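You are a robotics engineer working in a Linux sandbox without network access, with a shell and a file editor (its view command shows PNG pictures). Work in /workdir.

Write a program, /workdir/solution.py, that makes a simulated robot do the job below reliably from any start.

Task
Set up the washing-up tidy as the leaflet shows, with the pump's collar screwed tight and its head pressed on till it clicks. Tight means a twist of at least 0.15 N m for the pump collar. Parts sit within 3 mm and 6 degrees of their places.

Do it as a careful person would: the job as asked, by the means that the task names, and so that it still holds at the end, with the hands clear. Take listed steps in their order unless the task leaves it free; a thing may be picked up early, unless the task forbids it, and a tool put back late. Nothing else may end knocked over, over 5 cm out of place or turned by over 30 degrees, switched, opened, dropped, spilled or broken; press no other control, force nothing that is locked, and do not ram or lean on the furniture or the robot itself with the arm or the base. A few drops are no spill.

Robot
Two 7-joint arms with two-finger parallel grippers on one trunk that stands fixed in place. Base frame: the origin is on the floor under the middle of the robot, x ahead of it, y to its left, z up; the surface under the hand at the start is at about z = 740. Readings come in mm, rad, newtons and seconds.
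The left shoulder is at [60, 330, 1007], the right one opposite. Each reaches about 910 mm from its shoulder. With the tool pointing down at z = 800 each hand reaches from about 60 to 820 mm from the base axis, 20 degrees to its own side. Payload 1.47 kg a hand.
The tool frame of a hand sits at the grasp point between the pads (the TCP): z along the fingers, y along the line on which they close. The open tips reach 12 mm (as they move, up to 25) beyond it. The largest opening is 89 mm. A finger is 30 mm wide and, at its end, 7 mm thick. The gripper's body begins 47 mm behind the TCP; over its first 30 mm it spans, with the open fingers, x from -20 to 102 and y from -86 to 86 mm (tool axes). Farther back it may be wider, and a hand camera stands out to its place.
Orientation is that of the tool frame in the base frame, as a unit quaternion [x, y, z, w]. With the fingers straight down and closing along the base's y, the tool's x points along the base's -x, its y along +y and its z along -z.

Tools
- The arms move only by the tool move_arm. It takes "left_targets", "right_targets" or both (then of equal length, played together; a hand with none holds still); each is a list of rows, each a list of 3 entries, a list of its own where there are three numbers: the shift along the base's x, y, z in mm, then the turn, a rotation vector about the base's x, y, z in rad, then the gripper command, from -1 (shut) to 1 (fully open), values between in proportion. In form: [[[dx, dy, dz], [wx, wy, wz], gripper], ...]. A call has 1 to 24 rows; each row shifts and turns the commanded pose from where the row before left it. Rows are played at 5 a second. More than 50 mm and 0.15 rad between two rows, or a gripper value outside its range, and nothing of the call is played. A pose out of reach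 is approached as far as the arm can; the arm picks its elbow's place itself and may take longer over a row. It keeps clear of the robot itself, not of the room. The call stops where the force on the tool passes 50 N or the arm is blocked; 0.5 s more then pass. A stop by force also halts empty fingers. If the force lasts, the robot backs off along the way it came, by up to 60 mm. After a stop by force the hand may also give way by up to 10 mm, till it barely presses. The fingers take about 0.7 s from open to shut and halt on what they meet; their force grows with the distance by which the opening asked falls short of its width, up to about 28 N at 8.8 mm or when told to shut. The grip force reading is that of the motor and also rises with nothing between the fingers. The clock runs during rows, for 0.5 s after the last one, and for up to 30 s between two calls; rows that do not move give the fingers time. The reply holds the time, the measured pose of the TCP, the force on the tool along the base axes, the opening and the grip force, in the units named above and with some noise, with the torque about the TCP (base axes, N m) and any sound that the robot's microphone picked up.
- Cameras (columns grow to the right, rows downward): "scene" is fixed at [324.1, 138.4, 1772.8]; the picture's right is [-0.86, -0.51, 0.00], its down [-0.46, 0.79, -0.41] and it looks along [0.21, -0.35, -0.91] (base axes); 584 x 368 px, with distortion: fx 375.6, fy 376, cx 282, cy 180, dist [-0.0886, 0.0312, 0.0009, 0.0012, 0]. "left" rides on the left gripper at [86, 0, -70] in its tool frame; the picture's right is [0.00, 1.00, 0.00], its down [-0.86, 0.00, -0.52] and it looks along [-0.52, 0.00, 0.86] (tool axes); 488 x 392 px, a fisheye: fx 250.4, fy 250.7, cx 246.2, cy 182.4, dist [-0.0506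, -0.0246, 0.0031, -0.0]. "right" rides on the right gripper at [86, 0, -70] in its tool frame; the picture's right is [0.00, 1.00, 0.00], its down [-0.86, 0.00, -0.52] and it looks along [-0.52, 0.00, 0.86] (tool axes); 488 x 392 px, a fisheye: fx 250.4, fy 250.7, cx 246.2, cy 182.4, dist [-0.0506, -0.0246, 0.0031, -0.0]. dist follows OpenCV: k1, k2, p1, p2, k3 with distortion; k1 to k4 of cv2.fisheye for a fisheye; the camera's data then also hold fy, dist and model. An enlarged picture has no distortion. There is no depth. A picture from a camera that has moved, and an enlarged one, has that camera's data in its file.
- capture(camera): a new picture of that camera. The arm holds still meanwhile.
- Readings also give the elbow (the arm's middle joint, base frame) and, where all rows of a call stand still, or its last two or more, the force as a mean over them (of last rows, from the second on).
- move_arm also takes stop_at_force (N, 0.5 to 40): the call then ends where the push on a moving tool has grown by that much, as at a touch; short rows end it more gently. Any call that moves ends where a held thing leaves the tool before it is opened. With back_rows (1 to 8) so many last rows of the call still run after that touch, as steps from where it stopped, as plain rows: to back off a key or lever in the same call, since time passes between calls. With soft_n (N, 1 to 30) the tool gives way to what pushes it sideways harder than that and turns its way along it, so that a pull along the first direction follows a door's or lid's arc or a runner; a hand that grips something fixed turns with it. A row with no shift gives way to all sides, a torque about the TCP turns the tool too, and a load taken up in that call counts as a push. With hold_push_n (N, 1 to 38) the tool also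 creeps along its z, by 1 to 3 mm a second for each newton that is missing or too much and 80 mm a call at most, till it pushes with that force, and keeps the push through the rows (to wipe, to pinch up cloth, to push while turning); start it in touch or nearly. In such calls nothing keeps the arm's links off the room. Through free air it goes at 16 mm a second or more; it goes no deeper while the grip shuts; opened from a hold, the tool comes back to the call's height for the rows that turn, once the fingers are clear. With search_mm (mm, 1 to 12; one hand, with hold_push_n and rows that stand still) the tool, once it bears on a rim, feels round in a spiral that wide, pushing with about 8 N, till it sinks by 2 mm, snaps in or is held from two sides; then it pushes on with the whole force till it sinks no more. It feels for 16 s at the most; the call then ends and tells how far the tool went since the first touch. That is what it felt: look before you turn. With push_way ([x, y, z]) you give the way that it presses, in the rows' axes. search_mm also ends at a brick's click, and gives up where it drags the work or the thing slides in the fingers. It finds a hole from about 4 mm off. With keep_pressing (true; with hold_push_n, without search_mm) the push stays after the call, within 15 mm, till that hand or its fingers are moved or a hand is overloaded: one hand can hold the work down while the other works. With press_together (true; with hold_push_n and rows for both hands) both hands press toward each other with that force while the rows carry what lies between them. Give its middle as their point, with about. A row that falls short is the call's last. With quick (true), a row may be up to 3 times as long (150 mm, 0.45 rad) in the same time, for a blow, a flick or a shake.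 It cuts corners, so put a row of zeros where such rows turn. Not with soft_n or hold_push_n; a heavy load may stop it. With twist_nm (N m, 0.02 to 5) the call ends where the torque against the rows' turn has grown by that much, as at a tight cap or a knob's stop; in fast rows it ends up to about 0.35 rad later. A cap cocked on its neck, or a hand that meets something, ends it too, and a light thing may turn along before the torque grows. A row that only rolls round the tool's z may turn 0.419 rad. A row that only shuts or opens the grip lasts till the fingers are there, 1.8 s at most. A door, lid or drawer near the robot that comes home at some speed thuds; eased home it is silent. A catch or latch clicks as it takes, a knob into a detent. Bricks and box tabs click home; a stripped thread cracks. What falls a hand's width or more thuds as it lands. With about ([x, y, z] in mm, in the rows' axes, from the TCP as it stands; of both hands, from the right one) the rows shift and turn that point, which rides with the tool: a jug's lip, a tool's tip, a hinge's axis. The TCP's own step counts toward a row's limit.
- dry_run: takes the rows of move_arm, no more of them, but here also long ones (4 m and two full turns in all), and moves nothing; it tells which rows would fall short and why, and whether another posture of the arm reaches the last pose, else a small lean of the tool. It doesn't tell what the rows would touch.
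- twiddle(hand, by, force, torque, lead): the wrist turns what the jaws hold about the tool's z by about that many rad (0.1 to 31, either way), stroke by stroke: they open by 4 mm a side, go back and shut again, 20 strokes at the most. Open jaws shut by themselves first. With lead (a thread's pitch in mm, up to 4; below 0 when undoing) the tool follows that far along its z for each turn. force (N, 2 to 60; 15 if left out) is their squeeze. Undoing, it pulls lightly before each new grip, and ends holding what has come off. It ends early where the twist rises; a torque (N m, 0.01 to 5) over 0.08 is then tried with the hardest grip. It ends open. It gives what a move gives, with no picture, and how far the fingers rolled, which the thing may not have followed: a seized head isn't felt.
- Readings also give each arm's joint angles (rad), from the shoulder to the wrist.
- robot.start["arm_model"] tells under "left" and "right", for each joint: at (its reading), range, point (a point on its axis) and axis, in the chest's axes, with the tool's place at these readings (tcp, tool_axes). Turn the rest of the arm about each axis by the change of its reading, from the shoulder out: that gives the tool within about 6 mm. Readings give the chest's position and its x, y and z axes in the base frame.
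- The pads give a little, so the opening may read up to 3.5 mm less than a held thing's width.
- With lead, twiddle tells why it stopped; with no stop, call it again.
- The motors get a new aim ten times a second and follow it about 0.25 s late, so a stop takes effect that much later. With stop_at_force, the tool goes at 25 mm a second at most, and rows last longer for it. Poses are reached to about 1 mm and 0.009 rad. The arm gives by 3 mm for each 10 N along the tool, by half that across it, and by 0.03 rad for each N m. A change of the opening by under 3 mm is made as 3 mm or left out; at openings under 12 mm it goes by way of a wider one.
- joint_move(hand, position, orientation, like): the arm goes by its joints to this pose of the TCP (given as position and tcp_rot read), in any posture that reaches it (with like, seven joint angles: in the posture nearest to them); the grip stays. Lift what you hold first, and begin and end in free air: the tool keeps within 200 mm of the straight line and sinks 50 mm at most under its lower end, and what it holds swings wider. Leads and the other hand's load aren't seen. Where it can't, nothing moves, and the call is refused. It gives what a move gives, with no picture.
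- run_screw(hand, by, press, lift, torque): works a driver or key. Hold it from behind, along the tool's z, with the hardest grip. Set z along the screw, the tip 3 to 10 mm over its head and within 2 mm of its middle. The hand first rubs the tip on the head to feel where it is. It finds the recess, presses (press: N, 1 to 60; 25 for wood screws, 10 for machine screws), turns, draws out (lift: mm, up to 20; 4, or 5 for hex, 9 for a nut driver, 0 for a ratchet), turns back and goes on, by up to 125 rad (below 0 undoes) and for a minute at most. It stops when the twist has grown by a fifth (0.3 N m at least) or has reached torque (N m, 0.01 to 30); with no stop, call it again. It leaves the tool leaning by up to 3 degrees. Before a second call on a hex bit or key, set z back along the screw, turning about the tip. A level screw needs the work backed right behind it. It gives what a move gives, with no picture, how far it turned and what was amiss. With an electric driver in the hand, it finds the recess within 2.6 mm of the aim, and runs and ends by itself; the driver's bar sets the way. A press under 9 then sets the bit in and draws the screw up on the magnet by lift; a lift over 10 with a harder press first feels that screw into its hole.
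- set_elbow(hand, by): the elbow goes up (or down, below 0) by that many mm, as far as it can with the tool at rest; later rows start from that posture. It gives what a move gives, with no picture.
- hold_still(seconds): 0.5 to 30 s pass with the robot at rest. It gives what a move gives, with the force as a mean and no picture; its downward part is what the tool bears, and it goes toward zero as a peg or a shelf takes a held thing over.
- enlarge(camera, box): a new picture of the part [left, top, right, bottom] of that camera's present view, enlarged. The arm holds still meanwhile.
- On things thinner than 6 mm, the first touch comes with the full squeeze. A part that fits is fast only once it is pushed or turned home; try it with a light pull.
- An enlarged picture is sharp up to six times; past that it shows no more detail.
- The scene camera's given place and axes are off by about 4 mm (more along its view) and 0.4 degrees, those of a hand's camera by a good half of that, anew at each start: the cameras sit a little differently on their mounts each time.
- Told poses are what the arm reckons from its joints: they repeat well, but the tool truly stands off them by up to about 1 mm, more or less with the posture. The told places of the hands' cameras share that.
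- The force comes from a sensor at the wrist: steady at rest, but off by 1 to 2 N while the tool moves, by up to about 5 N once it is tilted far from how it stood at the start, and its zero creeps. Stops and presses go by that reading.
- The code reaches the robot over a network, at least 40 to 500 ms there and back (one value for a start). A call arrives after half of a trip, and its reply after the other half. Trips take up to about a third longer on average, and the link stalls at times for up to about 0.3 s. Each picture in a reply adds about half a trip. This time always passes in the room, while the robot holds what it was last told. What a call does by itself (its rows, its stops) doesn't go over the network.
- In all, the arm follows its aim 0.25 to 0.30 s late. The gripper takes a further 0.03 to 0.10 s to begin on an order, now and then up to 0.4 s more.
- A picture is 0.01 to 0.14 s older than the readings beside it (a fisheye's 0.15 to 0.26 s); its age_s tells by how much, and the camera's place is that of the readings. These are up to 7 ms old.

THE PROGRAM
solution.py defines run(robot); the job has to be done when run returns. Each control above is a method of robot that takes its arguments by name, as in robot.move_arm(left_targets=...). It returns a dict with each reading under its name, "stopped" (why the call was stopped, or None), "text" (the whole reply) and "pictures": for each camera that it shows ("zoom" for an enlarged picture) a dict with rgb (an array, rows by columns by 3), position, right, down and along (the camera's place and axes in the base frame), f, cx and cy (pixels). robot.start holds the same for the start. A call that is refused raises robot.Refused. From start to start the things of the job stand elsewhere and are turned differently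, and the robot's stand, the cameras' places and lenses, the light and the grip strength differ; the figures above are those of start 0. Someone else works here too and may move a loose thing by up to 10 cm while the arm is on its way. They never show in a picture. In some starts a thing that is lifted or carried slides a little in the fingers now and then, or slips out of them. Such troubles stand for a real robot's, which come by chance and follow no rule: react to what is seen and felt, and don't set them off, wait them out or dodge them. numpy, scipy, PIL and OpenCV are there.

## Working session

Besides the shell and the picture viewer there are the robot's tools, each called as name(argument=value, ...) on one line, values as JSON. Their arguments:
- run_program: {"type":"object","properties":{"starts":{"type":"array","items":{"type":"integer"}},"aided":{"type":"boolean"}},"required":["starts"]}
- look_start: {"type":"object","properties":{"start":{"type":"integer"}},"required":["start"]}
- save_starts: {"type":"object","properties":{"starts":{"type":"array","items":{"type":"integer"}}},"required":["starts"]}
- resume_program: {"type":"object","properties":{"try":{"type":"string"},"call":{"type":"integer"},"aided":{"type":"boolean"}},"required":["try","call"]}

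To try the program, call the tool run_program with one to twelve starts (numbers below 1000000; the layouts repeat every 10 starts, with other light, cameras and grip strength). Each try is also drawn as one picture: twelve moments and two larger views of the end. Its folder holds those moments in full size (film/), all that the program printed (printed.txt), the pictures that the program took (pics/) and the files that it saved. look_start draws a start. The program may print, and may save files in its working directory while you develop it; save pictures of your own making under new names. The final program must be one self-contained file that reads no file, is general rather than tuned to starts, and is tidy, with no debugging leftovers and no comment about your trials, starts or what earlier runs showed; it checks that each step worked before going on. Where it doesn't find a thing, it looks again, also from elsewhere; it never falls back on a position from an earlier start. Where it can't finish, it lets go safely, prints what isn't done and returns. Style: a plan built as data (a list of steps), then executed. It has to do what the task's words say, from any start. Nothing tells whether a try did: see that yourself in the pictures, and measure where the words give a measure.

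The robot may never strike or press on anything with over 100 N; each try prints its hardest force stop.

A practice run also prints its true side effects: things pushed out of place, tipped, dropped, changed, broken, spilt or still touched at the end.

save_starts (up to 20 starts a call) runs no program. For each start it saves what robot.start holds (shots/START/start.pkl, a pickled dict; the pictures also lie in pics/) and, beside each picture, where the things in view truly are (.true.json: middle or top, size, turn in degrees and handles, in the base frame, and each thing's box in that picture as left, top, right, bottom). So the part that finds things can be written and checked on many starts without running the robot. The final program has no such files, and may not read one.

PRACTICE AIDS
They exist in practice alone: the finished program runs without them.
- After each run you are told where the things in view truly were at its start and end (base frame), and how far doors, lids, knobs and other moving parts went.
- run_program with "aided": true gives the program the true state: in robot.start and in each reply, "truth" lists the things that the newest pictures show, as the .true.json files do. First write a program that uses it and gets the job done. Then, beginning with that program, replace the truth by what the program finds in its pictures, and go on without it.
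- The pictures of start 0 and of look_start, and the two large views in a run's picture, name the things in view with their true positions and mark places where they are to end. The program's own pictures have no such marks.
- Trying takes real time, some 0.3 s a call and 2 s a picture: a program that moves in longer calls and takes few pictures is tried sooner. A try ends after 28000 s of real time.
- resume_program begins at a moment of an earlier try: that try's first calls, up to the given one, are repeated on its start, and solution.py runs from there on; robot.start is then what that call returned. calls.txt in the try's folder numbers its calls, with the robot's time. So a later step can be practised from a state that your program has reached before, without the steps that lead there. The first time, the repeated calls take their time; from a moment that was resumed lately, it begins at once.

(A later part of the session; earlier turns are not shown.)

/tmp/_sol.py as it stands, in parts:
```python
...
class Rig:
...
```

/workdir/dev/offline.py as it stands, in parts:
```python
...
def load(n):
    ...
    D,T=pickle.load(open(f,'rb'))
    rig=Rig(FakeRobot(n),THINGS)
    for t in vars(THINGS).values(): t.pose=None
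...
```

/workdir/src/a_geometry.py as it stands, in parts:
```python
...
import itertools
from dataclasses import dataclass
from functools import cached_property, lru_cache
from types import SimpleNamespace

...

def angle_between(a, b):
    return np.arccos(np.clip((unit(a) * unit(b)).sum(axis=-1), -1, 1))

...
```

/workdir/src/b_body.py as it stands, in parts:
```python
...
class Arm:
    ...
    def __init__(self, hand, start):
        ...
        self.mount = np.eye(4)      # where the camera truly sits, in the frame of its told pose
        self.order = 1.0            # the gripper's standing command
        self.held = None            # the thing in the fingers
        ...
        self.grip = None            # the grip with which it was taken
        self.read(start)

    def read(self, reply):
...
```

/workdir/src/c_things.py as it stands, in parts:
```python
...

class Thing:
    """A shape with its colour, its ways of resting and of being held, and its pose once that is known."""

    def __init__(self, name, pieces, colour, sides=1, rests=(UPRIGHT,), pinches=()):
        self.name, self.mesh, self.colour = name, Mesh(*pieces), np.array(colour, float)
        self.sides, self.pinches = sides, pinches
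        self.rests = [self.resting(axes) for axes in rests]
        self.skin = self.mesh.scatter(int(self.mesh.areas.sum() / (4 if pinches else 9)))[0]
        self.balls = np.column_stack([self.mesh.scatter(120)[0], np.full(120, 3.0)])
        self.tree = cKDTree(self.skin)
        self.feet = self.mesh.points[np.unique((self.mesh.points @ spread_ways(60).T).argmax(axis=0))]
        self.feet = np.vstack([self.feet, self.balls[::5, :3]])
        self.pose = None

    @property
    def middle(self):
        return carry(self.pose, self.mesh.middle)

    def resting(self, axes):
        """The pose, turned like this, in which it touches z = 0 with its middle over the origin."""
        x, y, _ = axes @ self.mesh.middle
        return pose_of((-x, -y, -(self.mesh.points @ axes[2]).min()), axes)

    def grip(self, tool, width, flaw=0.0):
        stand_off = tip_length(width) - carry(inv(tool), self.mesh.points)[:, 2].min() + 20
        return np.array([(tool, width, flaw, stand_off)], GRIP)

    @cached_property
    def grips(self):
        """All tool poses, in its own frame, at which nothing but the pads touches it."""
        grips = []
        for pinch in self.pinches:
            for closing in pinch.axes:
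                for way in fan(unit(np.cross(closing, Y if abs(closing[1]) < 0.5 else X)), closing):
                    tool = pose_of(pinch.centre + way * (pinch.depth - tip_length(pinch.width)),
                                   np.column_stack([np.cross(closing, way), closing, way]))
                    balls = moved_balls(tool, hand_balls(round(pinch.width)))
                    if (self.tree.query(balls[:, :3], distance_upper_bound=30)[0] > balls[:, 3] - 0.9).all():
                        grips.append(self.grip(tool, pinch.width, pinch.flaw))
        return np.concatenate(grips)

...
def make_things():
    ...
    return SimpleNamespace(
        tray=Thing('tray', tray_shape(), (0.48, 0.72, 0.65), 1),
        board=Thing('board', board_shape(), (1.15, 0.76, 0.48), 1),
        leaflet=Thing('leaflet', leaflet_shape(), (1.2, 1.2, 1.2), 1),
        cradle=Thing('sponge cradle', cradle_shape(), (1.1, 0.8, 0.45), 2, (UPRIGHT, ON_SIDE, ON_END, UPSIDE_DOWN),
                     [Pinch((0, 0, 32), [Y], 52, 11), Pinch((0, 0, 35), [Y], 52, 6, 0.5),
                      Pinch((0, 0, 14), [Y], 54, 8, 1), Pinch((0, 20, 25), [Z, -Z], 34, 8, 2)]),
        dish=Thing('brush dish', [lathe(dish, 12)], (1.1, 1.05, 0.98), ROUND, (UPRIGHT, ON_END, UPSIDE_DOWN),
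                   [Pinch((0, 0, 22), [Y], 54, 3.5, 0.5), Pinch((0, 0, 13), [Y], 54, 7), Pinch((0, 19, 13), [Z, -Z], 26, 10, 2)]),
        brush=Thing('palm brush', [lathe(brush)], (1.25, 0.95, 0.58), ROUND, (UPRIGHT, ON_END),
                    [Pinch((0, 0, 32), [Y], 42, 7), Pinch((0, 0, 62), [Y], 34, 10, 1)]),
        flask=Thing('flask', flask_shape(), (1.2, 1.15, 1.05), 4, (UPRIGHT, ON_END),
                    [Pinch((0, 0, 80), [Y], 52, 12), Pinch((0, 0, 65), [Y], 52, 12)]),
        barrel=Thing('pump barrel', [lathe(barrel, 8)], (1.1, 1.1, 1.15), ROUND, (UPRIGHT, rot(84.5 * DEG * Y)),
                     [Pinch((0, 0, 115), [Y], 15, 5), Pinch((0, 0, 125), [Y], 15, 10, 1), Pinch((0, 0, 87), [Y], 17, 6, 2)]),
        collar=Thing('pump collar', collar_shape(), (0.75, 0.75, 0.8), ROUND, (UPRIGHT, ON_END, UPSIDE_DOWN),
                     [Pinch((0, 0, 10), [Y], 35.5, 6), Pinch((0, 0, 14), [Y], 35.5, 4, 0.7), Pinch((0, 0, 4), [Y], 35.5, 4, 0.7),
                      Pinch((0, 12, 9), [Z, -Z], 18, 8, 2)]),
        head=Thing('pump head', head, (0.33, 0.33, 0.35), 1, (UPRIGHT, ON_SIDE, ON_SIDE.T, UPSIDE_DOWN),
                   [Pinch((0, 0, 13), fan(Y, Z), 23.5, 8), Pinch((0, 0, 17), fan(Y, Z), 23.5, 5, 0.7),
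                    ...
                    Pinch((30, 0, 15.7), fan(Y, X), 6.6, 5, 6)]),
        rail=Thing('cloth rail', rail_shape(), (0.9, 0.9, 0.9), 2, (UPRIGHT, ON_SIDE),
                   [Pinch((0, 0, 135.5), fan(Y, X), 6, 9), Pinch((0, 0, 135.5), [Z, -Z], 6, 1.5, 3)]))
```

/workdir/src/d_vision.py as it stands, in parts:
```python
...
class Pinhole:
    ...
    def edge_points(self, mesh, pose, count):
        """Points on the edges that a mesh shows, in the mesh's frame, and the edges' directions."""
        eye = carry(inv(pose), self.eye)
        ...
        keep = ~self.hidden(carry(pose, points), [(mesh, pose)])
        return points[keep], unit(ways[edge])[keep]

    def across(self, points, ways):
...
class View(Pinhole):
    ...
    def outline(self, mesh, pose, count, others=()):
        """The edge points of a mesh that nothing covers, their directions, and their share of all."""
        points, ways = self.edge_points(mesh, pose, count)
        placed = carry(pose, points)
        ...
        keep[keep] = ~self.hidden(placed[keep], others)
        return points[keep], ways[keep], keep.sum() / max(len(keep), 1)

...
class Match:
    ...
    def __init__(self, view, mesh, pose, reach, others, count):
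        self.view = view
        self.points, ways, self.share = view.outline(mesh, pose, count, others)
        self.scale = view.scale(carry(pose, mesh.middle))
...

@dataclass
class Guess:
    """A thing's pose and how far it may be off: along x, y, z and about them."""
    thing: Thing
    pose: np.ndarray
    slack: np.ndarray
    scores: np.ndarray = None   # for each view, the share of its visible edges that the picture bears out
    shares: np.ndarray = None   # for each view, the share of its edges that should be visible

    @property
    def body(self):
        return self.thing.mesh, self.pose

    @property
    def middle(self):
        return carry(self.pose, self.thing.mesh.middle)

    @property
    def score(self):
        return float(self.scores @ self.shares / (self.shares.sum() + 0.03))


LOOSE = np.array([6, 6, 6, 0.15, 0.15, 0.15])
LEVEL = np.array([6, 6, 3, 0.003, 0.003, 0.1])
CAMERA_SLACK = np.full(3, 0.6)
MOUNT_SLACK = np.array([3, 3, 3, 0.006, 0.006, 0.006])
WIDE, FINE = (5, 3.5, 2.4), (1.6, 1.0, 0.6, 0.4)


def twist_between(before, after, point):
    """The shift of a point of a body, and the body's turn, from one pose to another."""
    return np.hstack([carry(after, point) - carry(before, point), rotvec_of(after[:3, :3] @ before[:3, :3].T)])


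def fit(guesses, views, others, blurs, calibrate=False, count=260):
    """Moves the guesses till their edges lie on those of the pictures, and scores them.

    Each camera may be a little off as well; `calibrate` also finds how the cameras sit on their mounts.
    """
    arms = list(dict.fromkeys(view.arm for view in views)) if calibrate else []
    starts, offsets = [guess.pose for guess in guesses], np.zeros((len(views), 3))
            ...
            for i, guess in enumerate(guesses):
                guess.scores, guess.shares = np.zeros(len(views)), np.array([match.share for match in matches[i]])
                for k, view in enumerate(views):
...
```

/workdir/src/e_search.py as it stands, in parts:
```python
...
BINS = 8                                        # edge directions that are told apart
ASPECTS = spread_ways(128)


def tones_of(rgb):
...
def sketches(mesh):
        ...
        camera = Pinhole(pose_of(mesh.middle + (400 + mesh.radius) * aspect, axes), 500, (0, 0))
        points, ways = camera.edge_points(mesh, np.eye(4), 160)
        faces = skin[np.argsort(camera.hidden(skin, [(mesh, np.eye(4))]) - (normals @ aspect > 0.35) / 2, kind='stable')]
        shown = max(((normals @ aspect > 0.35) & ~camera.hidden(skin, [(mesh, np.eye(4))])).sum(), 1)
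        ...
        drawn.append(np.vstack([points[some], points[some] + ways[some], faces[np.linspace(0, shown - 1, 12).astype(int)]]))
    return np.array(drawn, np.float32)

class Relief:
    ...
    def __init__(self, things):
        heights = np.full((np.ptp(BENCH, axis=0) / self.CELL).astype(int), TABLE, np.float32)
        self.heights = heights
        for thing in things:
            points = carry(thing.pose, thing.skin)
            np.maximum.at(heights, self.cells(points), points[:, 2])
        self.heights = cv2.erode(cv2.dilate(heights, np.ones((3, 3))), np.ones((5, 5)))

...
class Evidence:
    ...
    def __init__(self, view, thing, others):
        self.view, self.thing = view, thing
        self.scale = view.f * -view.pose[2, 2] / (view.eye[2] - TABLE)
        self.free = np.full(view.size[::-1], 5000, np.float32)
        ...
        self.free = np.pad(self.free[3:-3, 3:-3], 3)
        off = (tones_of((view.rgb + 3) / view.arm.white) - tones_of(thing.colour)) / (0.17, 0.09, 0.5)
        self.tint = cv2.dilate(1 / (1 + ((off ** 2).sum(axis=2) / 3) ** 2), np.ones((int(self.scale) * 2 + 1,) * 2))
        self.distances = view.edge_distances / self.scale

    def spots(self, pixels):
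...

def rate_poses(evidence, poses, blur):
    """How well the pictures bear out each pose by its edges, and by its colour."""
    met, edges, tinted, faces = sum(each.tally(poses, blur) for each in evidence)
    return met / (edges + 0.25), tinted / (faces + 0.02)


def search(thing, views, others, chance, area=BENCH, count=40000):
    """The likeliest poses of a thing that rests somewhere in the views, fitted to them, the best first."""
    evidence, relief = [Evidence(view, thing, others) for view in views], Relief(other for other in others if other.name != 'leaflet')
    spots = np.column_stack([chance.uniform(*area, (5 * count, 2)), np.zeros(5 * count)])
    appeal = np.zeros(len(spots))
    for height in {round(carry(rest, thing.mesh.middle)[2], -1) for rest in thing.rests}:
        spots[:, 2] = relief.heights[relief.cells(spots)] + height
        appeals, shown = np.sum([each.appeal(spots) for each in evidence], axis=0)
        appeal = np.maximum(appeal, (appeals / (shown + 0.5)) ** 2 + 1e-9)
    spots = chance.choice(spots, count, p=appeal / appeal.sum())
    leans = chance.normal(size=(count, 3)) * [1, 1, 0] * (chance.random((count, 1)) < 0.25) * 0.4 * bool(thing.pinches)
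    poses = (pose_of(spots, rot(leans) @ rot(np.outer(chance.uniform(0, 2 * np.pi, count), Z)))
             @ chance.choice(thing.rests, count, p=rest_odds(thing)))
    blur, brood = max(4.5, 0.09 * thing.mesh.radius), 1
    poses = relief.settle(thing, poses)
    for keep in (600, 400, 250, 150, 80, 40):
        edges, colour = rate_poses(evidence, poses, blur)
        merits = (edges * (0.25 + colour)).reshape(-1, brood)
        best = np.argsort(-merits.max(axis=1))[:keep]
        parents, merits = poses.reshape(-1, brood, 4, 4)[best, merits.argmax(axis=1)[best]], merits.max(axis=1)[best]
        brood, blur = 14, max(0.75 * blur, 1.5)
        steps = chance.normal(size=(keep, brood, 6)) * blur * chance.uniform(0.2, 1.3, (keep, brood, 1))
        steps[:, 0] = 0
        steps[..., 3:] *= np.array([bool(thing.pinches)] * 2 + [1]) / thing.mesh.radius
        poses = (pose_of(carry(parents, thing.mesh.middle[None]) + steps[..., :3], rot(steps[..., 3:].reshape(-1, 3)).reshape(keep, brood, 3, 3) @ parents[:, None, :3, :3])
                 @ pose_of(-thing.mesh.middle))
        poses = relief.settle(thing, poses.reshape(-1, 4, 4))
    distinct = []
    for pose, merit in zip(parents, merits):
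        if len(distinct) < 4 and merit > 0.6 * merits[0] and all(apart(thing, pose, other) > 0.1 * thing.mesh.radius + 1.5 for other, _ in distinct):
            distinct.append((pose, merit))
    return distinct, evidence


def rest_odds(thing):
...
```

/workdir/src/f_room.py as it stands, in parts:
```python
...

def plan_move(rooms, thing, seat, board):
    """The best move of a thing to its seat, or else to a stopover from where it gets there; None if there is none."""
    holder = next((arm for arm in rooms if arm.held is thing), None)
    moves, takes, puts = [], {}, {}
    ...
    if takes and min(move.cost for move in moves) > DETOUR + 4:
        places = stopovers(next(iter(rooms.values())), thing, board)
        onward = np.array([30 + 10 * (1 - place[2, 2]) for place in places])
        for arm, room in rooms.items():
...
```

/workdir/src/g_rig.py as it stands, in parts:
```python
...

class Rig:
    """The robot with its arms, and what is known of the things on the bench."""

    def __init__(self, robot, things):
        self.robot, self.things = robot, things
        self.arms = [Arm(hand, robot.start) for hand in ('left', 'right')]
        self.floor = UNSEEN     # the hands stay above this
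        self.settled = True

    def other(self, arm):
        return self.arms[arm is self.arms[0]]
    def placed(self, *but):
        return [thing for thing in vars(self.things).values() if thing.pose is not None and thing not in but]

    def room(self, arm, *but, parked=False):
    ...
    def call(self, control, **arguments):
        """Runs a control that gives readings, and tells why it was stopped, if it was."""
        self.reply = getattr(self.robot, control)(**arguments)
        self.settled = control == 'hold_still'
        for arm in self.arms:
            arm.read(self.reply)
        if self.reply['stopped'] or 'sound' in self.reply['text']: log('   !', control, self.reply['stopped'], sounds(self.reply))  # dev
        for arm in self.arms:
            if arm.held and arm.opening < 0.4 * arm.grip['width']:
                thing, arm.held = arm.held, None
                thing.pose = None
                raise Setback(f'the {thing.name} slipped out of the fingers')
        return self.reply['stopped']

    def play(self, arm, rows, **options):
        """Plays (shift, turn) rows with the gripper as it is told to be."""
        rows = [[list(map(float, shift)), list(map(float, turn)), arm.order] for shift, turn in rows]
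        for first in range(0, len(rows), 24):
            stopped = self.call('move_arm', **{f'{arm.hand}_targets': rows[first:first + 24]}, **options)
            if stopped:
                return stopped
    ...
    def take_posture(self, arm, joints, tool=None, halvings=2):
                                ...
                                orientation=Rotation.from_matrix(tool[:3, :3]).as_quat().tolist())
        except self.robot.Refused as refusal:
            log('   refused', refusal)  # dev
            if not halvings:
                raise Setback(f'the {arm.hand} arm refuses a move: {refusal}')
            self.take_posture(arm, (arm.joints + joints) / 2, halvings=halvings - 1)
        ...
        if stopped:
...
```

```bash
cd /workdir; python3 - <<'E'
import re
p='/workdir/src/c_things.py'; s=open(p).read()
for old,new in {'(0.48, 0.72, 0.65)':'(0.42, 0.53, 0.49)','(1.15, 0.76, 0.48)':'(0.83, 0.63, 0.45)','(1.2, 1.2, 1.2)':'(1.24, 1.24, 1.26)','(1.1, 0.8, 0.45)':'(0.75, 0.59, 0.4)',
  '(1.1, 1.05, 0.98)':'(0.8, 0.75, 0.68)','(1.25, 0.95, 0.58)':'(0.94, 0.79, 0.56)','(1.2, 1.15, 1.05)':'(1.12, 1.07, 1.0)','(1.1, 1.1, 1.15)':'(0.92, 0.89, 0.87)',
  '(0.75, 0.75, 0.8)':'(0.64, 0.64, 0.62)','(0.33, 0.33, 0.35)':'(0.29, 0.28, 0.27)','(0.9, 0.9, 0.9)':'(0.75, 0.7, 0.65)'}.items():
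    assert old in s; s=s.replace(old,new)
a=s.index('class Thing:'); b=s.index('    def resting(self')
s=s[:a]+'''class Thing:
    """A shape with its colour, its ways of resting and of being held, and its pose once that is known.

    The colour is given relative to the bench's.
    """

    def __init__(self, name, pieces, colour, sides=1, rests=(UPRIGHT,), pinches=(), bears=True):
        self.name, self.mesh, self.colour = name, Mesh(*pieces), np.array(colour, float)
        self.sides, self.pinches = sides, pinches
        self.bears = bears      # whether other things can lie on it
        self.rests = [self.resting(axes) for axes in rests]
        self.skin = self.mesh.scatter(int(self.mesh.areas.sum() / (4 if pinches else 9)))[0]
        self.tree = cKDTree(self.skin)
        self.balls = np.column_stack([self.mesh.scatter(120)[0], np.full(120, 3.0)])
        outermost = np.unique((self.mesh.points @ spread_ways(60).T).argmax(axis=0))
        self.feet = np.vstack([self.mesh.points[outermost], self.balls[::5, :3]])
        self.pose = None
        self.last = None        # where it was when it was lost from sight
        self.riders = []        # the things that are seated on it

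    @property
    def middle(self):
        return carry(self.pose, self.mesh.middle)

    @property
    def stack(self):
        """Itself and all that rides on it."""
        return [self] + [thing for rider in self.riders for thing in rider.stack]

    def lose(self):
        if self.pose is not None:
            self.last, self.pose = self.pose, None

    def move_to(self, pose):
        """Takes a newly measured pose; its riders go along."""
        before = self.last if self.pose is None else self.pose
        for rider in self.stack[1:]:
            if rider.pose is not None:
                rider.pose = pose @ inv(before) @ rider.pose
        self.pose = pose

    def apart(self, one, other):
        """How far its surface in one pose lies, on average, from its surface in the other."""
        return self.tree.query(carry(inv(other) @ one, self.balls[:, :3]))[0].mean()

'''+s[b:]
s=s.replace("(1.24, 1.24, 1.26), 1)","(1.24, 1.24, 1.26), bears=False)").replace("(0.42, 0.53, 0.49), 1)","(0.42, 0.53, 0.49))").replace("(0.83, 0.63, 0.45), 1)","(0.83, 0.63, 0.45))")
s+='''

@dataclass
class Seat:
    """Where a part belongs: at a point of another thing, upright and in line with a frame."""
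    part: Thing
    base: Thing
    at: tuple
    frame: Thing
    depth: float                # how far the part sinks in
    loose: float = 0.0          # how much higher it sits before it is screwed or pressed home
    push: float = 0.0           # with how many newtons the hand that brings it may press it on
    from_above: float = 0.0     # how much it matters that this hand comes from above

    @property
    def pose(self):
        return pose_of(carry(self.base.pose, self.at), rot(heading(self.frame.pose[:3, 0]) * Z))

    @property
    def nearest(self):
        """The seated pose that asks the least turn of the part."""
        off, sides = heading((inv(self.pose) @ self.part.pose)[:3, 0]), self.part.sides
        return self.pose @ turned((off if sides == ROUND else off - wrapped(off, 2 * np.pi / sides)) * Z)

    @property
    def miss(self):
        """The shift and turn that would seat the part."""
        return twist_between(self.part.pose, self.nearest, np.zeros(3))

    @property
    def holds(self):
        """Whether the part sits here; one that is fastened later may still be loose."""
        miss = self.miss
        if self.loose:
            return length(miss[:2]) < 4 and -self.loose - 4 < miss[2] < 4 and length(miss[3:5]) < 12 * DEG
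        return length(miss[:2]) < 2.4 and abs(miss[2]) < 3 and length(miss[3:]) < 4.5 * DEG

    @property
    def likely_poses(self):
        """Poses in which the part may have come to rest here."""
        heights = np.outer(np.arange(0, self.loose + 1, 2.5), Z)
        return (shifted(self.pose, heights)[:, None] @ spins(ROUND)[:ROUND // self.part.sides]).reshape(-1, 4, 4)


def make_seats(things):
    """The parts' places in the tidy, as the leaflet shows them, and the holders in which two of them come."""
    tray, board = things.tray, things.board
    return SimpleNamespace(
        cradle=Seat(things.cradle, tray, (0, -13, 9), tray, depth=15),
        dish=Seat(things.dish, tray, (82, -13, 9), tray, depth=15),
        brush=Seat(things.brush, things.dish, (0, 0, 5), tray, depth=21),
        flask=Seat(things.flask, tray, (-82, 0, 9), tray, depth=15),
        barrel=Seat(things.barrel, things.flask, (0, 0, 15), tray, depth=105),
        collar=Seat(things.collar, things.barrel, (0, 0, 93), tray, depth=46, loose=8, from_above=2),
        head=Seat(things.head, things.barrel, (0, 0, 129), tray, depth=10, loose=8, push=22, from_above=4),
        rail=Seat(things.rail, tray, (35, 37, 9), tray, depth=15),
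        barrel_holder=Seat(things.barrel, board, (-185, 65, 14), board, depth=40),
        rail_holder=Seat(things.rail, board, (10, 118, 14), board, depth=40))
'''
open(p,'w').write(s)

# twist_between belongs with the poses
p='/workdir/src/d_vision.py'; s=open(p).read()
a=s.index('def twist_between'); b=s.index('def fit(')
tb=s[a:b]; s=s[:a]+s[b:]
s=s.replace('''"""Points on the edges that a mesh shows, in the mesh's frame, and the edges' directions."""''','''"""Points on the edges that a mesh shows, in the mesh's frame, the edges' directions and the points' spacing."""''')
s=s.replace("return points[keep], unit(ways[edge])[keep]\n","return points[keep], unit(ways[edge])[keep], run[-1] / count\n")
s=s.replace('''"""The edge points of a mesh that nothing covers, their directions, and their share of all."""
        points, ways = self''','''"""The edge points of a mesh that nothing covers, their directions, their share of all and the length they span."""
        points, ways, spacing = self''')
s=s.replace("return points[keep], ways[keep], keep.sum() / max(len(keep), 1)","return points[keep], ways[keep], keep.sum() / max(len(keep), 1), keep.sum() * spacing")
s=s.replace("self.points, ways, self.share = view","self.points, ways, self.share, self.span = view")
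s=s.replace('''    shares: np.ndarray = None   # for each view, the share of its edges that should be visible
''','''    shares: np.ndarray = None   # for each view, the share of its edges that should be visible
    spans: np.ndarray = None    # for each view, the length of those edges
''')
s=s.replace('''        return float(self.scores @ self.shares / (self.shares.sum() + 0.03))
''','''        return float(self.scores @ self.shares / (self.shares.sum() + 0.03))

    @property
    def gain(self):
        """The length of edge that it explains beyond chance."""
        return float((self.scores - 0.25) @ self.spans)
''')
s=s.replace('''guess.scores, guess.shares = np.zeros(len(views)), np.array([match.share for match in matches[i]])''','''guess.scores = np.zeros(len(views))
                guess.shares, guess.spans = np.transpose([(match.share, match.span) for match in matches[i]])''')
open(p,'w').write(s)
p='/workdir/src/a_geometry.py'; s=open(p).read()
s=s.replace('def angle_between',tb+'def angle_between')
open(p,'w').write(s)

p='/workdir/src/e_search.py'; s=open(p).read()
s=s.replace("points, ways = camera.edge_points(mesh, np.eye(4), 160)","points, ways, _ = camera.edge_points(mesh, np.eye(4), 160)")
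old=s[s.index("        faces = skin[np.argsort"):s.index("    return np.array(drawn")]
s=s.replace(old,'''        facing = np.where(camera.hidden(skin, [(mesh, np.eye(4))]), -1, normals @ aspect)
        faces = skin[facing >= min(0.35, facing.max())]
        points, ways, faces = (each[np.linspace(0, len(each) - 1, count).astype(int)]
                               for each, count in ((points, 40), (ways, 40), (faces, 12)))
        drawn.append(np.vstack([points, points + ways, faces]))
''')
s=s.replace('''        heights = np.full((np.ptp(BENCH, axis=0) / self.CELL).astype(int), TABLE, np.float32)
        self.heights = heights
        for thing in things:
            points = carry(thing.pose, thing.skin)
            np.maximum.at(heights, self.cells(points), points[:, 2])
        self.heights = cv2.erode(cv2.dilate(heights,''','''        self.heights = np.full((np.ptp(BENCH, axis=0) / self.CELL).astype(int), TABLE, np.float32)
        for points in (carry(thing.pose, thing.skin) for thing in things if thing.bears):
            np.maximum.at(self.heights, self.cells(points), points[:, 2].astype(np.float32))
        self.heights = cv2.erode(cv2.dilate(self.heights,''')
s=s.replace("(0.17, 0.09, 0.5)","(0.18, 0.06, 0.5)")
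s=s.replace('''        self.distances = view.edge_distances / self.scale
''','''        self.distances = view.edge_distances / np.float32(self.scale)
        self.nearness = lru_cache(None)(self.nearness)
''')
s=s.replace("self.scale = view.f * -view.pose[2, 2] / (view.eye[2] - TABLE)","self.scale = view.f * max(-view.pose[2, 2], 0.4) / (view.eye[2] - TABLE - 20)")
s=s[:s.index('def rate_poses')]+'''def rate_poses(evidence, poses, blur):
    """How well the pictures bear out each pose, by its edges and its colour."""
    met, edges, tinted, faces = sum(each.tally(poses, blur) for each in evidence)
    return met / (edges + 0.35) * (0.15 + tinted / (faces + 0.02))


def climb(thing, evidence, relief, poses):
    """Improves the best of many resting poses by trial; gives (merit, pose) pairs, the best first."""
    middle, radius = thing.mesh.middle, thing.mesh.radius
    blur, broods = max(4.5, 0.09 * radius), relief.settle(thing, poses)[:, None]
    for keep in (300, 160, 90, 50, 30, 20):
        merits = rate_poses(evidence, broods.reshape(-1, 4, 4), blur).reshape(broods.shape[:2])
        best = np.argsort(-merits.max(axis=1))[:keep]
        parents, merits = broods[best, merits.argmax(axis=1)[best]], merits.max(axis=1)[best]
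        blur = max(0.75 * blur, 1.5)
        steps = CHANCE.normal(size=(len(best), 14, 6)) * blur * CHANCE.uniform(0.2, 1.3, (len(best), 14, 1))
        steps[:, 0] = 0
        turns = steps[..., 3:] * ((1, 1, 1) if thing.pinches else Z) / radius
        broods = pose_of(carry(parents, middle[None]) + steps[..., :3],
                         rot(turns.reshape(-1, 3)).reshape(-1, 14, 3, 3) @ parents[:, None, :3, :3]) @ pose_of(-middle)
        broods = relief.settle(thing, broods.reshape(-1, 4, 4)).reshape(broods.shape)
    return list(zip(merits, parents))


def search(thing, views, others, area, homes=(), count=12000):
    """The likeliest poses of a thing that rests in an area or in one of its homes, the best first."""
    evidence, relief = [Evidence(view, thing, others) for view in views], Relief(others)
    found = [max(zip(rate_poses(evidence, poses, 2.0), poses), key=lambda pair: pair[0]) for poses in homes]
    for rest in thing.rests:
        spots = np.column_stack([CHANCE.uniform(*area, (6 * count, 2)), np.zeros(6 * count)])
        spots[:, 2] = relief.heights[relief.cells(spots)]
        appeal, shown = np.sum([each.appeal(spots + carry(rest, thing.mesh.middle)) for each in evidence], axis=0)
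        odds = (appeal / (shown + 0.5)) ** 2 + 1e-9
        leans = CHANCE.normal(size=(count, 3)) * (0.4, 0.4, 0) * (CHANCE.random((count, 1)) < 0.3 * bool(thing.pinches))
        axes = rot(leans) @ rot(np.outer(CHANCE.uniform(0, 2 * np.pi, count), Z))
        found += climb(thing, evidence, relief, pose_of(CHANCE.choice(spots, count, p=odds / odds.sum()), axes) @ rest)
    found.sort(key=lambda pair: -pair[0])
    distinct = []
    for merit, pose in found:
        if merit > 0.5 * found[0][0] and all(thing.apart(pose, other) > 0.04 * thing.mesh.radius + 1.2 for other in distinct):
            distinct.append(pose)
            MERITS[id(pose)] = merit  # dev
    return distinct


def fit_resting(thing, pose, views, others):
    """Fits a thing that lies still; it is taken to lie level on what is under it unless the pictures speak against that."""
    bodies = [(other.mesh, other.pose) for other in others]
    free, = fit([Guess(thing, pose, LOOSE)], views, bodies, WIDE + FINE)
    ups = (np.array(thing.rests)[:, None] @ spins(thing.sides))[..., 2, :3].reshape(-1, 3) @ free.pose[:3, :3].T
    up = ups[np.argmax(ups[:, 2])]
    if angle_between(up, Z) > 16 * DEG:
        return free
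    flat = twisted(free.pose, np.hstack([np.zeros(3), turn_onto(up, Z)]), free.middle)
    settled = Relief(others).settle(thing, flat[None])[0]
    level = Guess(thing, settled, GROUNDED) if abs(settled[2, 3] - flat[2, 3]) < 4 else Guess(thing, flat, LEVEL)
    fit([level], views, bodies, WIDE[-1:] + FINE)
    return level if level.score > 0.88 * free.score else free
'''
s=s.replace("ASPECTS = spread_ways(128)\n","ASPECTS = spread_ways(128)\nCHANCE = np.random.default_rng(1)\n")
open(p,'w').write(s)
p='/workdir/src/d_vision.py'; s=open(p).read()
s=s.replace("CAMERA_SLACK =","GROUNDED = np.array([6, 6, 0.4, 0.003, 0.003, 0.1])\nCAMERA_SLACK =")
open(p,'w').write(s)
p='/workdir/src/b_body.py'; s=open(p).read()
s=s.replace("        self.order = 1.0  ","        self.white = None           # the bench's colour to this camera\n        self.order = 1.0  ")
open(p,'w').write(s)
E
echo 'MERITS = {}' >> dev/hooks.py
cat > dev/t_search.py <<'E'
exec(open('/workdir/dev/offline.py').read())
starts=[int(a) for a in sys.argv[1:]] or STARTS
P=pickle.load(open('/workdir/dev/poses.pkl','rb'))
for n in starts:
    rig,V,T=load(n); th=rig.things; seats=make_seats(th); out=[]
    for name in ('board','tray','leaflet','barrel','rail','flask','cradle','brush','dish','head','collar'):
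        t=getattr(th,name); views=V['wide'] if name in('tray','board','leaflet') else V['tile0']
        if name=='barrel':
            for a,m in zip(rig.arms,P[n]['mounts']): a.mount=m
            for v in views: v.pose=v.told@v.arm.mount
        t0=time.time(); others=rig.placed(t); true=P[n]['poses'][name]
        area=BENCH if not t.pinches else th.tray.pose[:2,3]+np.array([(-270,-560),(400,500)])
        c=search(t,views,others,area,[s.likely_poses for s in vars(seats).values() if s.part is t and s.base.pose is not None])
        d=[length(carry(p,t.mesh.middle)-carry(true,t.mesh.middle)) for p in c]; m=[MERITS[id(p)] for p in c]
        good=[i for i in range(len(c)) if d[i]<(20 if t.pinches else 30)]; bad=[i for i in range(len(c)) if i not in good]
        out.append('%s%s %s %.2f/%.2f a%.0f %.0fs'%('' if good[:1]==[0] else '**',name,good[:1],m[good[0]] if good else 0,m[bad[0]] if bad else 0,t.apart(c[good[0]],true) if good else -1,time.time()-t0))
        t.pose=true
    print(n,' | '.join(out),flush=True)
E
export OMP_NUM_THREADS=1 OPENBLAS_NUM_THREADS=1; (python3 dev/t_search.py 0 1 2 3 4 6 7 > /tmp/a.txt 2>&1 &  python3 dev/t_search.py 8 9 10 12 17 18 > /tmp/b.txt 2>&1; wait); cat /tmp/a.txt /tmp/b.txt
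```

```text
Traceback (most recent call last):
  File "/workdir/dev/t_search.py", line 5, in <module>
    rig,V,T=load(n); th=rig.things; seats=make_seats(th); out=[]
                                          ~~~~~~~~~~^^^^
  File "/tmp/_sol.py", line 547, in make_seats
    cradle=Seat(things.cradle, tray, (0, -13, 9), tray, depth=15),
           ~~~~^^^^^^^^^^^^^^^^^^^^^^^^^^^^^^^^^^^^^^^^^^^^^^^^^^
TypeError: Seat.__init__() got multiple values for argument 'depth'
Traceback (most recent call last):
  File "/workdir/dev/t_search.py", line 5, in <module>
    rig,V,T=load(n); th=rig.things; seats=make_seats(th); out=[]
                                          ~~~~~~~~~~^^^^
  File "/tmp/_sol.py", line 547, in make_seats
    cradle=Seat(things.cradle, tray, (0, -13, 9), tray, depth=15),
           ~~~~^^^^^^^^^^^^^^^^^^^^^^^^^^^^^^^^^^^^^^^^^^^^^^^^^^
TypeError: Seat.__init__() got multiple values for argument 'depth'
```

```bash
cd /workdir; grep -h "seated miss\|bears at" runs/009_start1/printed.txt runs/010_start1/printed.txt | cut -c1-150; python3 - <<'E'
p='/workdir/src/e_search.py'; s=open(p).read()
s=s[:s.index('def rate_poses')]+'''class Search:
    """Seeks a thing that lies still among other things, in some views."""

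    def __init__(self, thing, views, others):
        self.thing, self.views, self.others = thing, views, others
        self.evidence = [Evidence(view, thing, others) for view in views]
        self.relief = Relief(other for other in others if other not in thing.stack)

    def rate(self, poses, blur):
        """How well the pictures bear out each pose by its edges, and by its colour."""
        met, edges, tinted, faces = sum(each.tally(poses, blur) for each in self.evidence)
        return met / (edges + 0.35), tinted / (faces + 0.02)

    def merits(self, poses, blur):
        edges, colour = self.rate(poses, blur)
        return edges * (0.15 + colour)

    def scatter(self, rest, area, count):
        """Poses like `rest`, some of them leaning, strewn over those spots of an area that look promising."""
        spots = np.column_stack([CHANCE.uniform(*area, (6 * count, 2)), np.zeros(6 * count)])
        spots[:, 2] = self.relief.heights[self.relief.cells(spots)]
        appeal, shown = np.sum([each.appeal(spots + carry(rest, self.thing.mesh.middle)) for each in self.evidence], axis=0)
        odds = (appeal / (shown + 0.5)) ** 2 + 1e-9
        leaning = CHANCE.random((count, 1)) < (0.3 if self.thing.pinches else 0)
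        axes = rot(CHANCE.normal(size=(count, 3)) * (0.4, 0.4, 0) * leaning) @ rot(np.outer(CHANCE.uniform(-np.pi, np.pi, count), Z))
        return pose_of(CHANCE.choice(spots, count, p=odds / odds.sum()), axes) @ rest

    def climb(self, poses, litter=14):
        """Improves the best of many poses by trial; gives (merit, pose) pairs."""
        thing, middle, radius = self.thing, self.thing.mesh.middle, self.thing.mesh.radius
        blur, broods = max(4.5, 0.09 * radius), poses[:, None]
        for keep in np.geomspace(len(poses) / 40, 20, 6).astype(int):
            broods = self.relief.settle(thing, broods.reshape(-1, 4, 4)).reshape(broods.shape)
            merits = self.merits(broods.reshape(-1, 4, 4), blur).reshape(broods.shape[:2])
            best = np.argsort(-merits.max(axis=1))[:keep]
            parents, merits = broods[best, merits.argmax(axis=1)[best]], merits.max(axis=1)[best]
            blur = max(0.75 * blur, 1.5)
            steps = CHANCE.normal(size=(keep, litter, 6)) * blur * CHANCE.uniform(0.2, 1.3, (keep, litter, 1))
            steps[:, 0] = 0
            turns = rot(steps[..., 3:].reshape(-1, 3) * (1 if thing.pinches else Z) / radius).reshape(keep, litter, 3, 3)
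            broods = pose_of(carry(parents, middle[None]) + steps[..., :3], turns @ parents[:, None, :3, :3]) @ pose_of(-middle)
        return list(zip(merits, parents))

    def candidates(self, area, homes=(), count=12000):
        """The likeliest poses in an area or among those of the homes, the best first."""
        found = [max(zip(self.merits(poses, 2.0), poses), key=itemgetter(0)) for poses in homes]
        for rest in self.thing.rests:
            found += self.climb(self.scatter(rest, area, count))
        found.sort(key=itemgetter(0), reverse=True)
        distinct, alike = [], 0.04 * self.thing.mesh.radius + 1.2
        for merit, pose in found:
            if merit > max(0.5 * found[0][0], 0.05) and all(self.thing.apart(pose, other) > alike for other in distinct):
                distinct.append(pose)
                MERITS[id(pose)] = merit  # dev
        return distinct

    def refine(self, pose):
        """Fits the thing from this pose; it is taken to lie level on what is under it unless the pictures speak against that."""
        thing, bodies = self.thing, [(other.mesh, other.pose) for other in self.others]
        free, = fit([Guess(thing, pose, LOOSE if thing.pinches else 2 * LEVEL)], self.views, bodies, WIDE + FINE)
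        ups = (np.array(thing.rests)[:, None] @ spins(thing.sides))[..., 2, :3].reshape(-1, 3) @ free.pose[:3, :3].T
        up = ups[np.argmax(ups[:, 2])]
        if angle_between(up, Z) > 16 * DEG:
            return free
        flat = twisted(free.pose, np.hstack([np.zeros(3), turn_onto(up, Z)]), free.middle)
        settled = self.relief.settle(thing, flat[None])[0]
        level = Guess(thing, settled, GROUNDED) if abs(settled[2, 3] - flat[2, 3]) < 4 else Guess(thing, flat, LEVEL)
        fit([level], self.views, bodies, WIDE[-1:] + FINE)
        return level if level.score > 0.88 * free.score else free

    def best(self, poses):
        """The best fit from any of these poses, the first being preferred; None if none is convincing."""
        guesses = [self.refine(pose) for pose in poses]
        for guess in guesses: note(self, guess)  # dev
        sure = [guess for guess in guesses if guess.score > SURE and self.rate(guess.pose[None], 2.0)[1][0] > 0.3]
        best = max(sure, key=lambda guess: guess.gain * (1.15 if guess is guesses[0] else 1), default=None)
        if guesses: show(best or guesses[0], self.views, [(o.mesh, o.pose) for o in self.others], best is None)  # dev
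        return best
'''
open(p,'w').write(s)
p='/workdir/src/d_vision.py'; s=open(p).read()
s=s.replace("WIDE, FINE = (5, 3.5, 2.4), (1.6, 1.0, 0.6, 0.4)\n","WIDE, FINE = (5, 3.5, 2.4), (1.6, 1.0, 0.6, 0.4)\nSURE = 0.42         # the score from which a fit is believed\n")
open(p,'w').write(s)
p='/workdir/src/a_geometry.py'; s=open(p).read()
s=s.replace("from dataclasses import dataclass\nfrom functools import cached_property, lru_cache\n","from contextlib import suppress\nfrom dataclasses import dataclass\nfrom functools import cached_property, lru_cache\nfrom operator import itemgetter\n")
open(p,'w').write(s)
p='/workdir/src/c_things.py'; s=open(p).read()
s=s.replace("ROUND, (UPRIGHT, rot(84.5 * DEG * Y)),","ROUND, (rot(84.5 * DEG * Y),),").replace("2, (UPRIGHT, ON_SIDE),\n","2, (ON_SIDE,),\n")
s=s.replace("length(miss[:2]) < 2.4 and abs(miss[2]) < 3 and length(miss[3:]) < 4.5 * DEG","length(miss[:2]) < 2.5 and abs(miss[2]) < 3 and length(miss[3:]) < 5.5 * DEG")
open(p,'w').write(s)
p='/workdir/src/b_body.py'; s=open(p).read()
s=s.replace("        self.read(start)\n","        self.source = None          # the tool's pose when it was taken\n        self.read(start)\n")
open(p,'w').write(s)

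p='/workdir/src/g_rig.py'; s=open(p).read()
s=s.replace('''    def __init__(self, robot, things):
        self.robot, self.things = robot, things
''','''    def __init__(self, robot):
        self.robot, self.things = robot, make_things()
        self.seats = make_seats(self.things)
''')
s=s.replace('''        self.settled = True
''','''        self.settled = True
        self.clicks = 0         # how many have been heard
''')
s=s.replace('''        return [thing for thing in vars(self.things).values() if thing.pose is not None and thing not in but]
''','''        """The things whose poses are known, but for these."""
        lost = [rider for thing in vars(self.things).values() if thing.pose is None for rider in thing.stack]
        return [thing for thing in vars(self.things).values() if thing not in lost and thing not in but]

    def homes(self, thing):
        """For each seat or holder of a thing, the poses in which it may be there."""
        return [seat.likely_poses for seat in vars(self.seats).values()
                if seat.part is thing and seat.base in self.placed() and seat.frame in self.placed()]
''')
old=s[s.index("        self.reply = getattr(self.robot"):s.index("    def play(self")]
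s=s.replace(old,'''        try:
            reply = getattr(self.robot, control)(**arguments)
        except self.robot.Refused as refusal:
            log('   refused', control, refusal)  # dev
            raise Refusal(f'{control} was refused: {refusal}') from refusal
        watch_reply(self, control, arguments, reply)  # dev
        self.settled = control == 'hold_still'
        self.clicks += any(word in reply['text'].partition('heard:')[2] for word in ('snap', 'click'))
        for arm in self.arms:
            arm.read(reply)
        for arm in self.arms:
            if arm.held and arm.opening < 2:
                thing, arm.held = arm.held, None
                thing.lose()
                raise Setback(f'the {thing.name} slipped out of the fingers')
        return reply['stopped']

''')
s=s.replace('''class Rig:''','''class Refusal(Setback):
    """The robot refused a call."""


class Rig:''')
old=s[s.index("        except self.robot.Refused as refusal:\n            log('   refused', refusal)"):s.index("            self.take_posture(arm, (arm.joints")]
s=s.replace(old,'''        except Refusal:
            if not halvings:
                raise
''')
s=s.replace('''        if np.abs(arm.joints - joints).max() > 0.1: log(''','''        if np.abs(arm.joints - joints).max() > 0.25: log(''')
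s=s.replace('''        """Brings the camera to where it sees the points well, and tells whether it got there."""''','''        """Brings the camera to where it sees the points well, and tells whether it got there."""''')
open(p,'w').write(s)
E
cat > src/h_sight.py <<'E'


# ---------------------------------------------------------------- finding and measuring the things

TALLEST = TABLE + 170                           # no part stands higher
AREA = np.array([(-270, -560), (400, 500)])     # where parts may lie, from the tray's middle
TILES = [(-70, -280), (220, -280), (220, 0), (-70, 0), (-70, 290), (220, 290)]


def corners(thing, margin, pose=None):
    """The corners of the box round a thing."""
    box = zip(thing.mesh.points.min(axis=0) - margin, thing.mesh.points.max(axis=0) + margin)
    return carry(thing.pose if pose is None else pose, list(itertools.product(*box)))


def landmarks(thing, pose=None):
    return carry(thing.pose if pose is None else pose, thing.balls[5::10, :3])


def patch(centre, half):
    """Points spread over a square of the bench."""
    return np.array([(centre[0] + a, centre[1] + b, TABLE + 20) for a, b in itertools.product((-half, 0, half), repeat=2)])


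def nearer_arm(rig, point):
    return min(rig.arms, key=lambda arm: abs(arm.pivots[0, 1] - point[1]))


def two_views(rig, points, frame, but, worker=None):
    """Pictures of `frame` by both cameras, from different sides; a worker's camera stays where it is."""
    if worker is None:
        worker = nearer_arm(rig, points.mean(axis=0))
        if length((rig.other(worker).tool[:3, 3] - points.mean(axis=0))[:2]) < 150:
            rig.park(rig.other(worker))
        rig.watch(worker, points, but=but)
    rig.watch(rig.other(worker), points, [(worker.tool @ CAMERA)[:3, 3]], but)
    views = [view for view in (rig.snap(rig.other(worker), frame), rig.snap(worker, frame)) if view]
    if not views:
        raise Setback('neither camera faces the work')
    return views


def identify(rig, thing, pose, worker=None):
    """Takes a close look at where a thing is thought to lie; if it is there or near by, it takes the pose seen."""
    views = two_views(rig, landmarks(thing, pose), corners(thing, 22, pose), thing.stack, worker)
    search = Search(thing, views, rig.placed(thing))
    rivals = search.candidates(carry(pose, thing.mesh.middle)[:2] + [[-30], [30]], rig.homes(thing), 2400)
    guess = search.best([pose] + rivals[:4])
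    if guess:
        thing.move_to(guess.pose)
    return guess is not None


def look_over(rig, centre, earlier):
    """Pictures a square of the bench from above, from another side than the earlier pictures of it."""
    arm = nearer_arm(rig, centre)
    if abs(rig.other(arm).tool[1, 3] - centre[1]) < 330:
        rig.park(rig.other(arm))
    rig.watch(arm, patch(centre, 80), [view.eye for view in earlier], [rig.things.tray], (400, 470), 0.95)
    return [view for view in [rig.snap(arm, patch(centre, 165))] if view]


def seek(rig, things):
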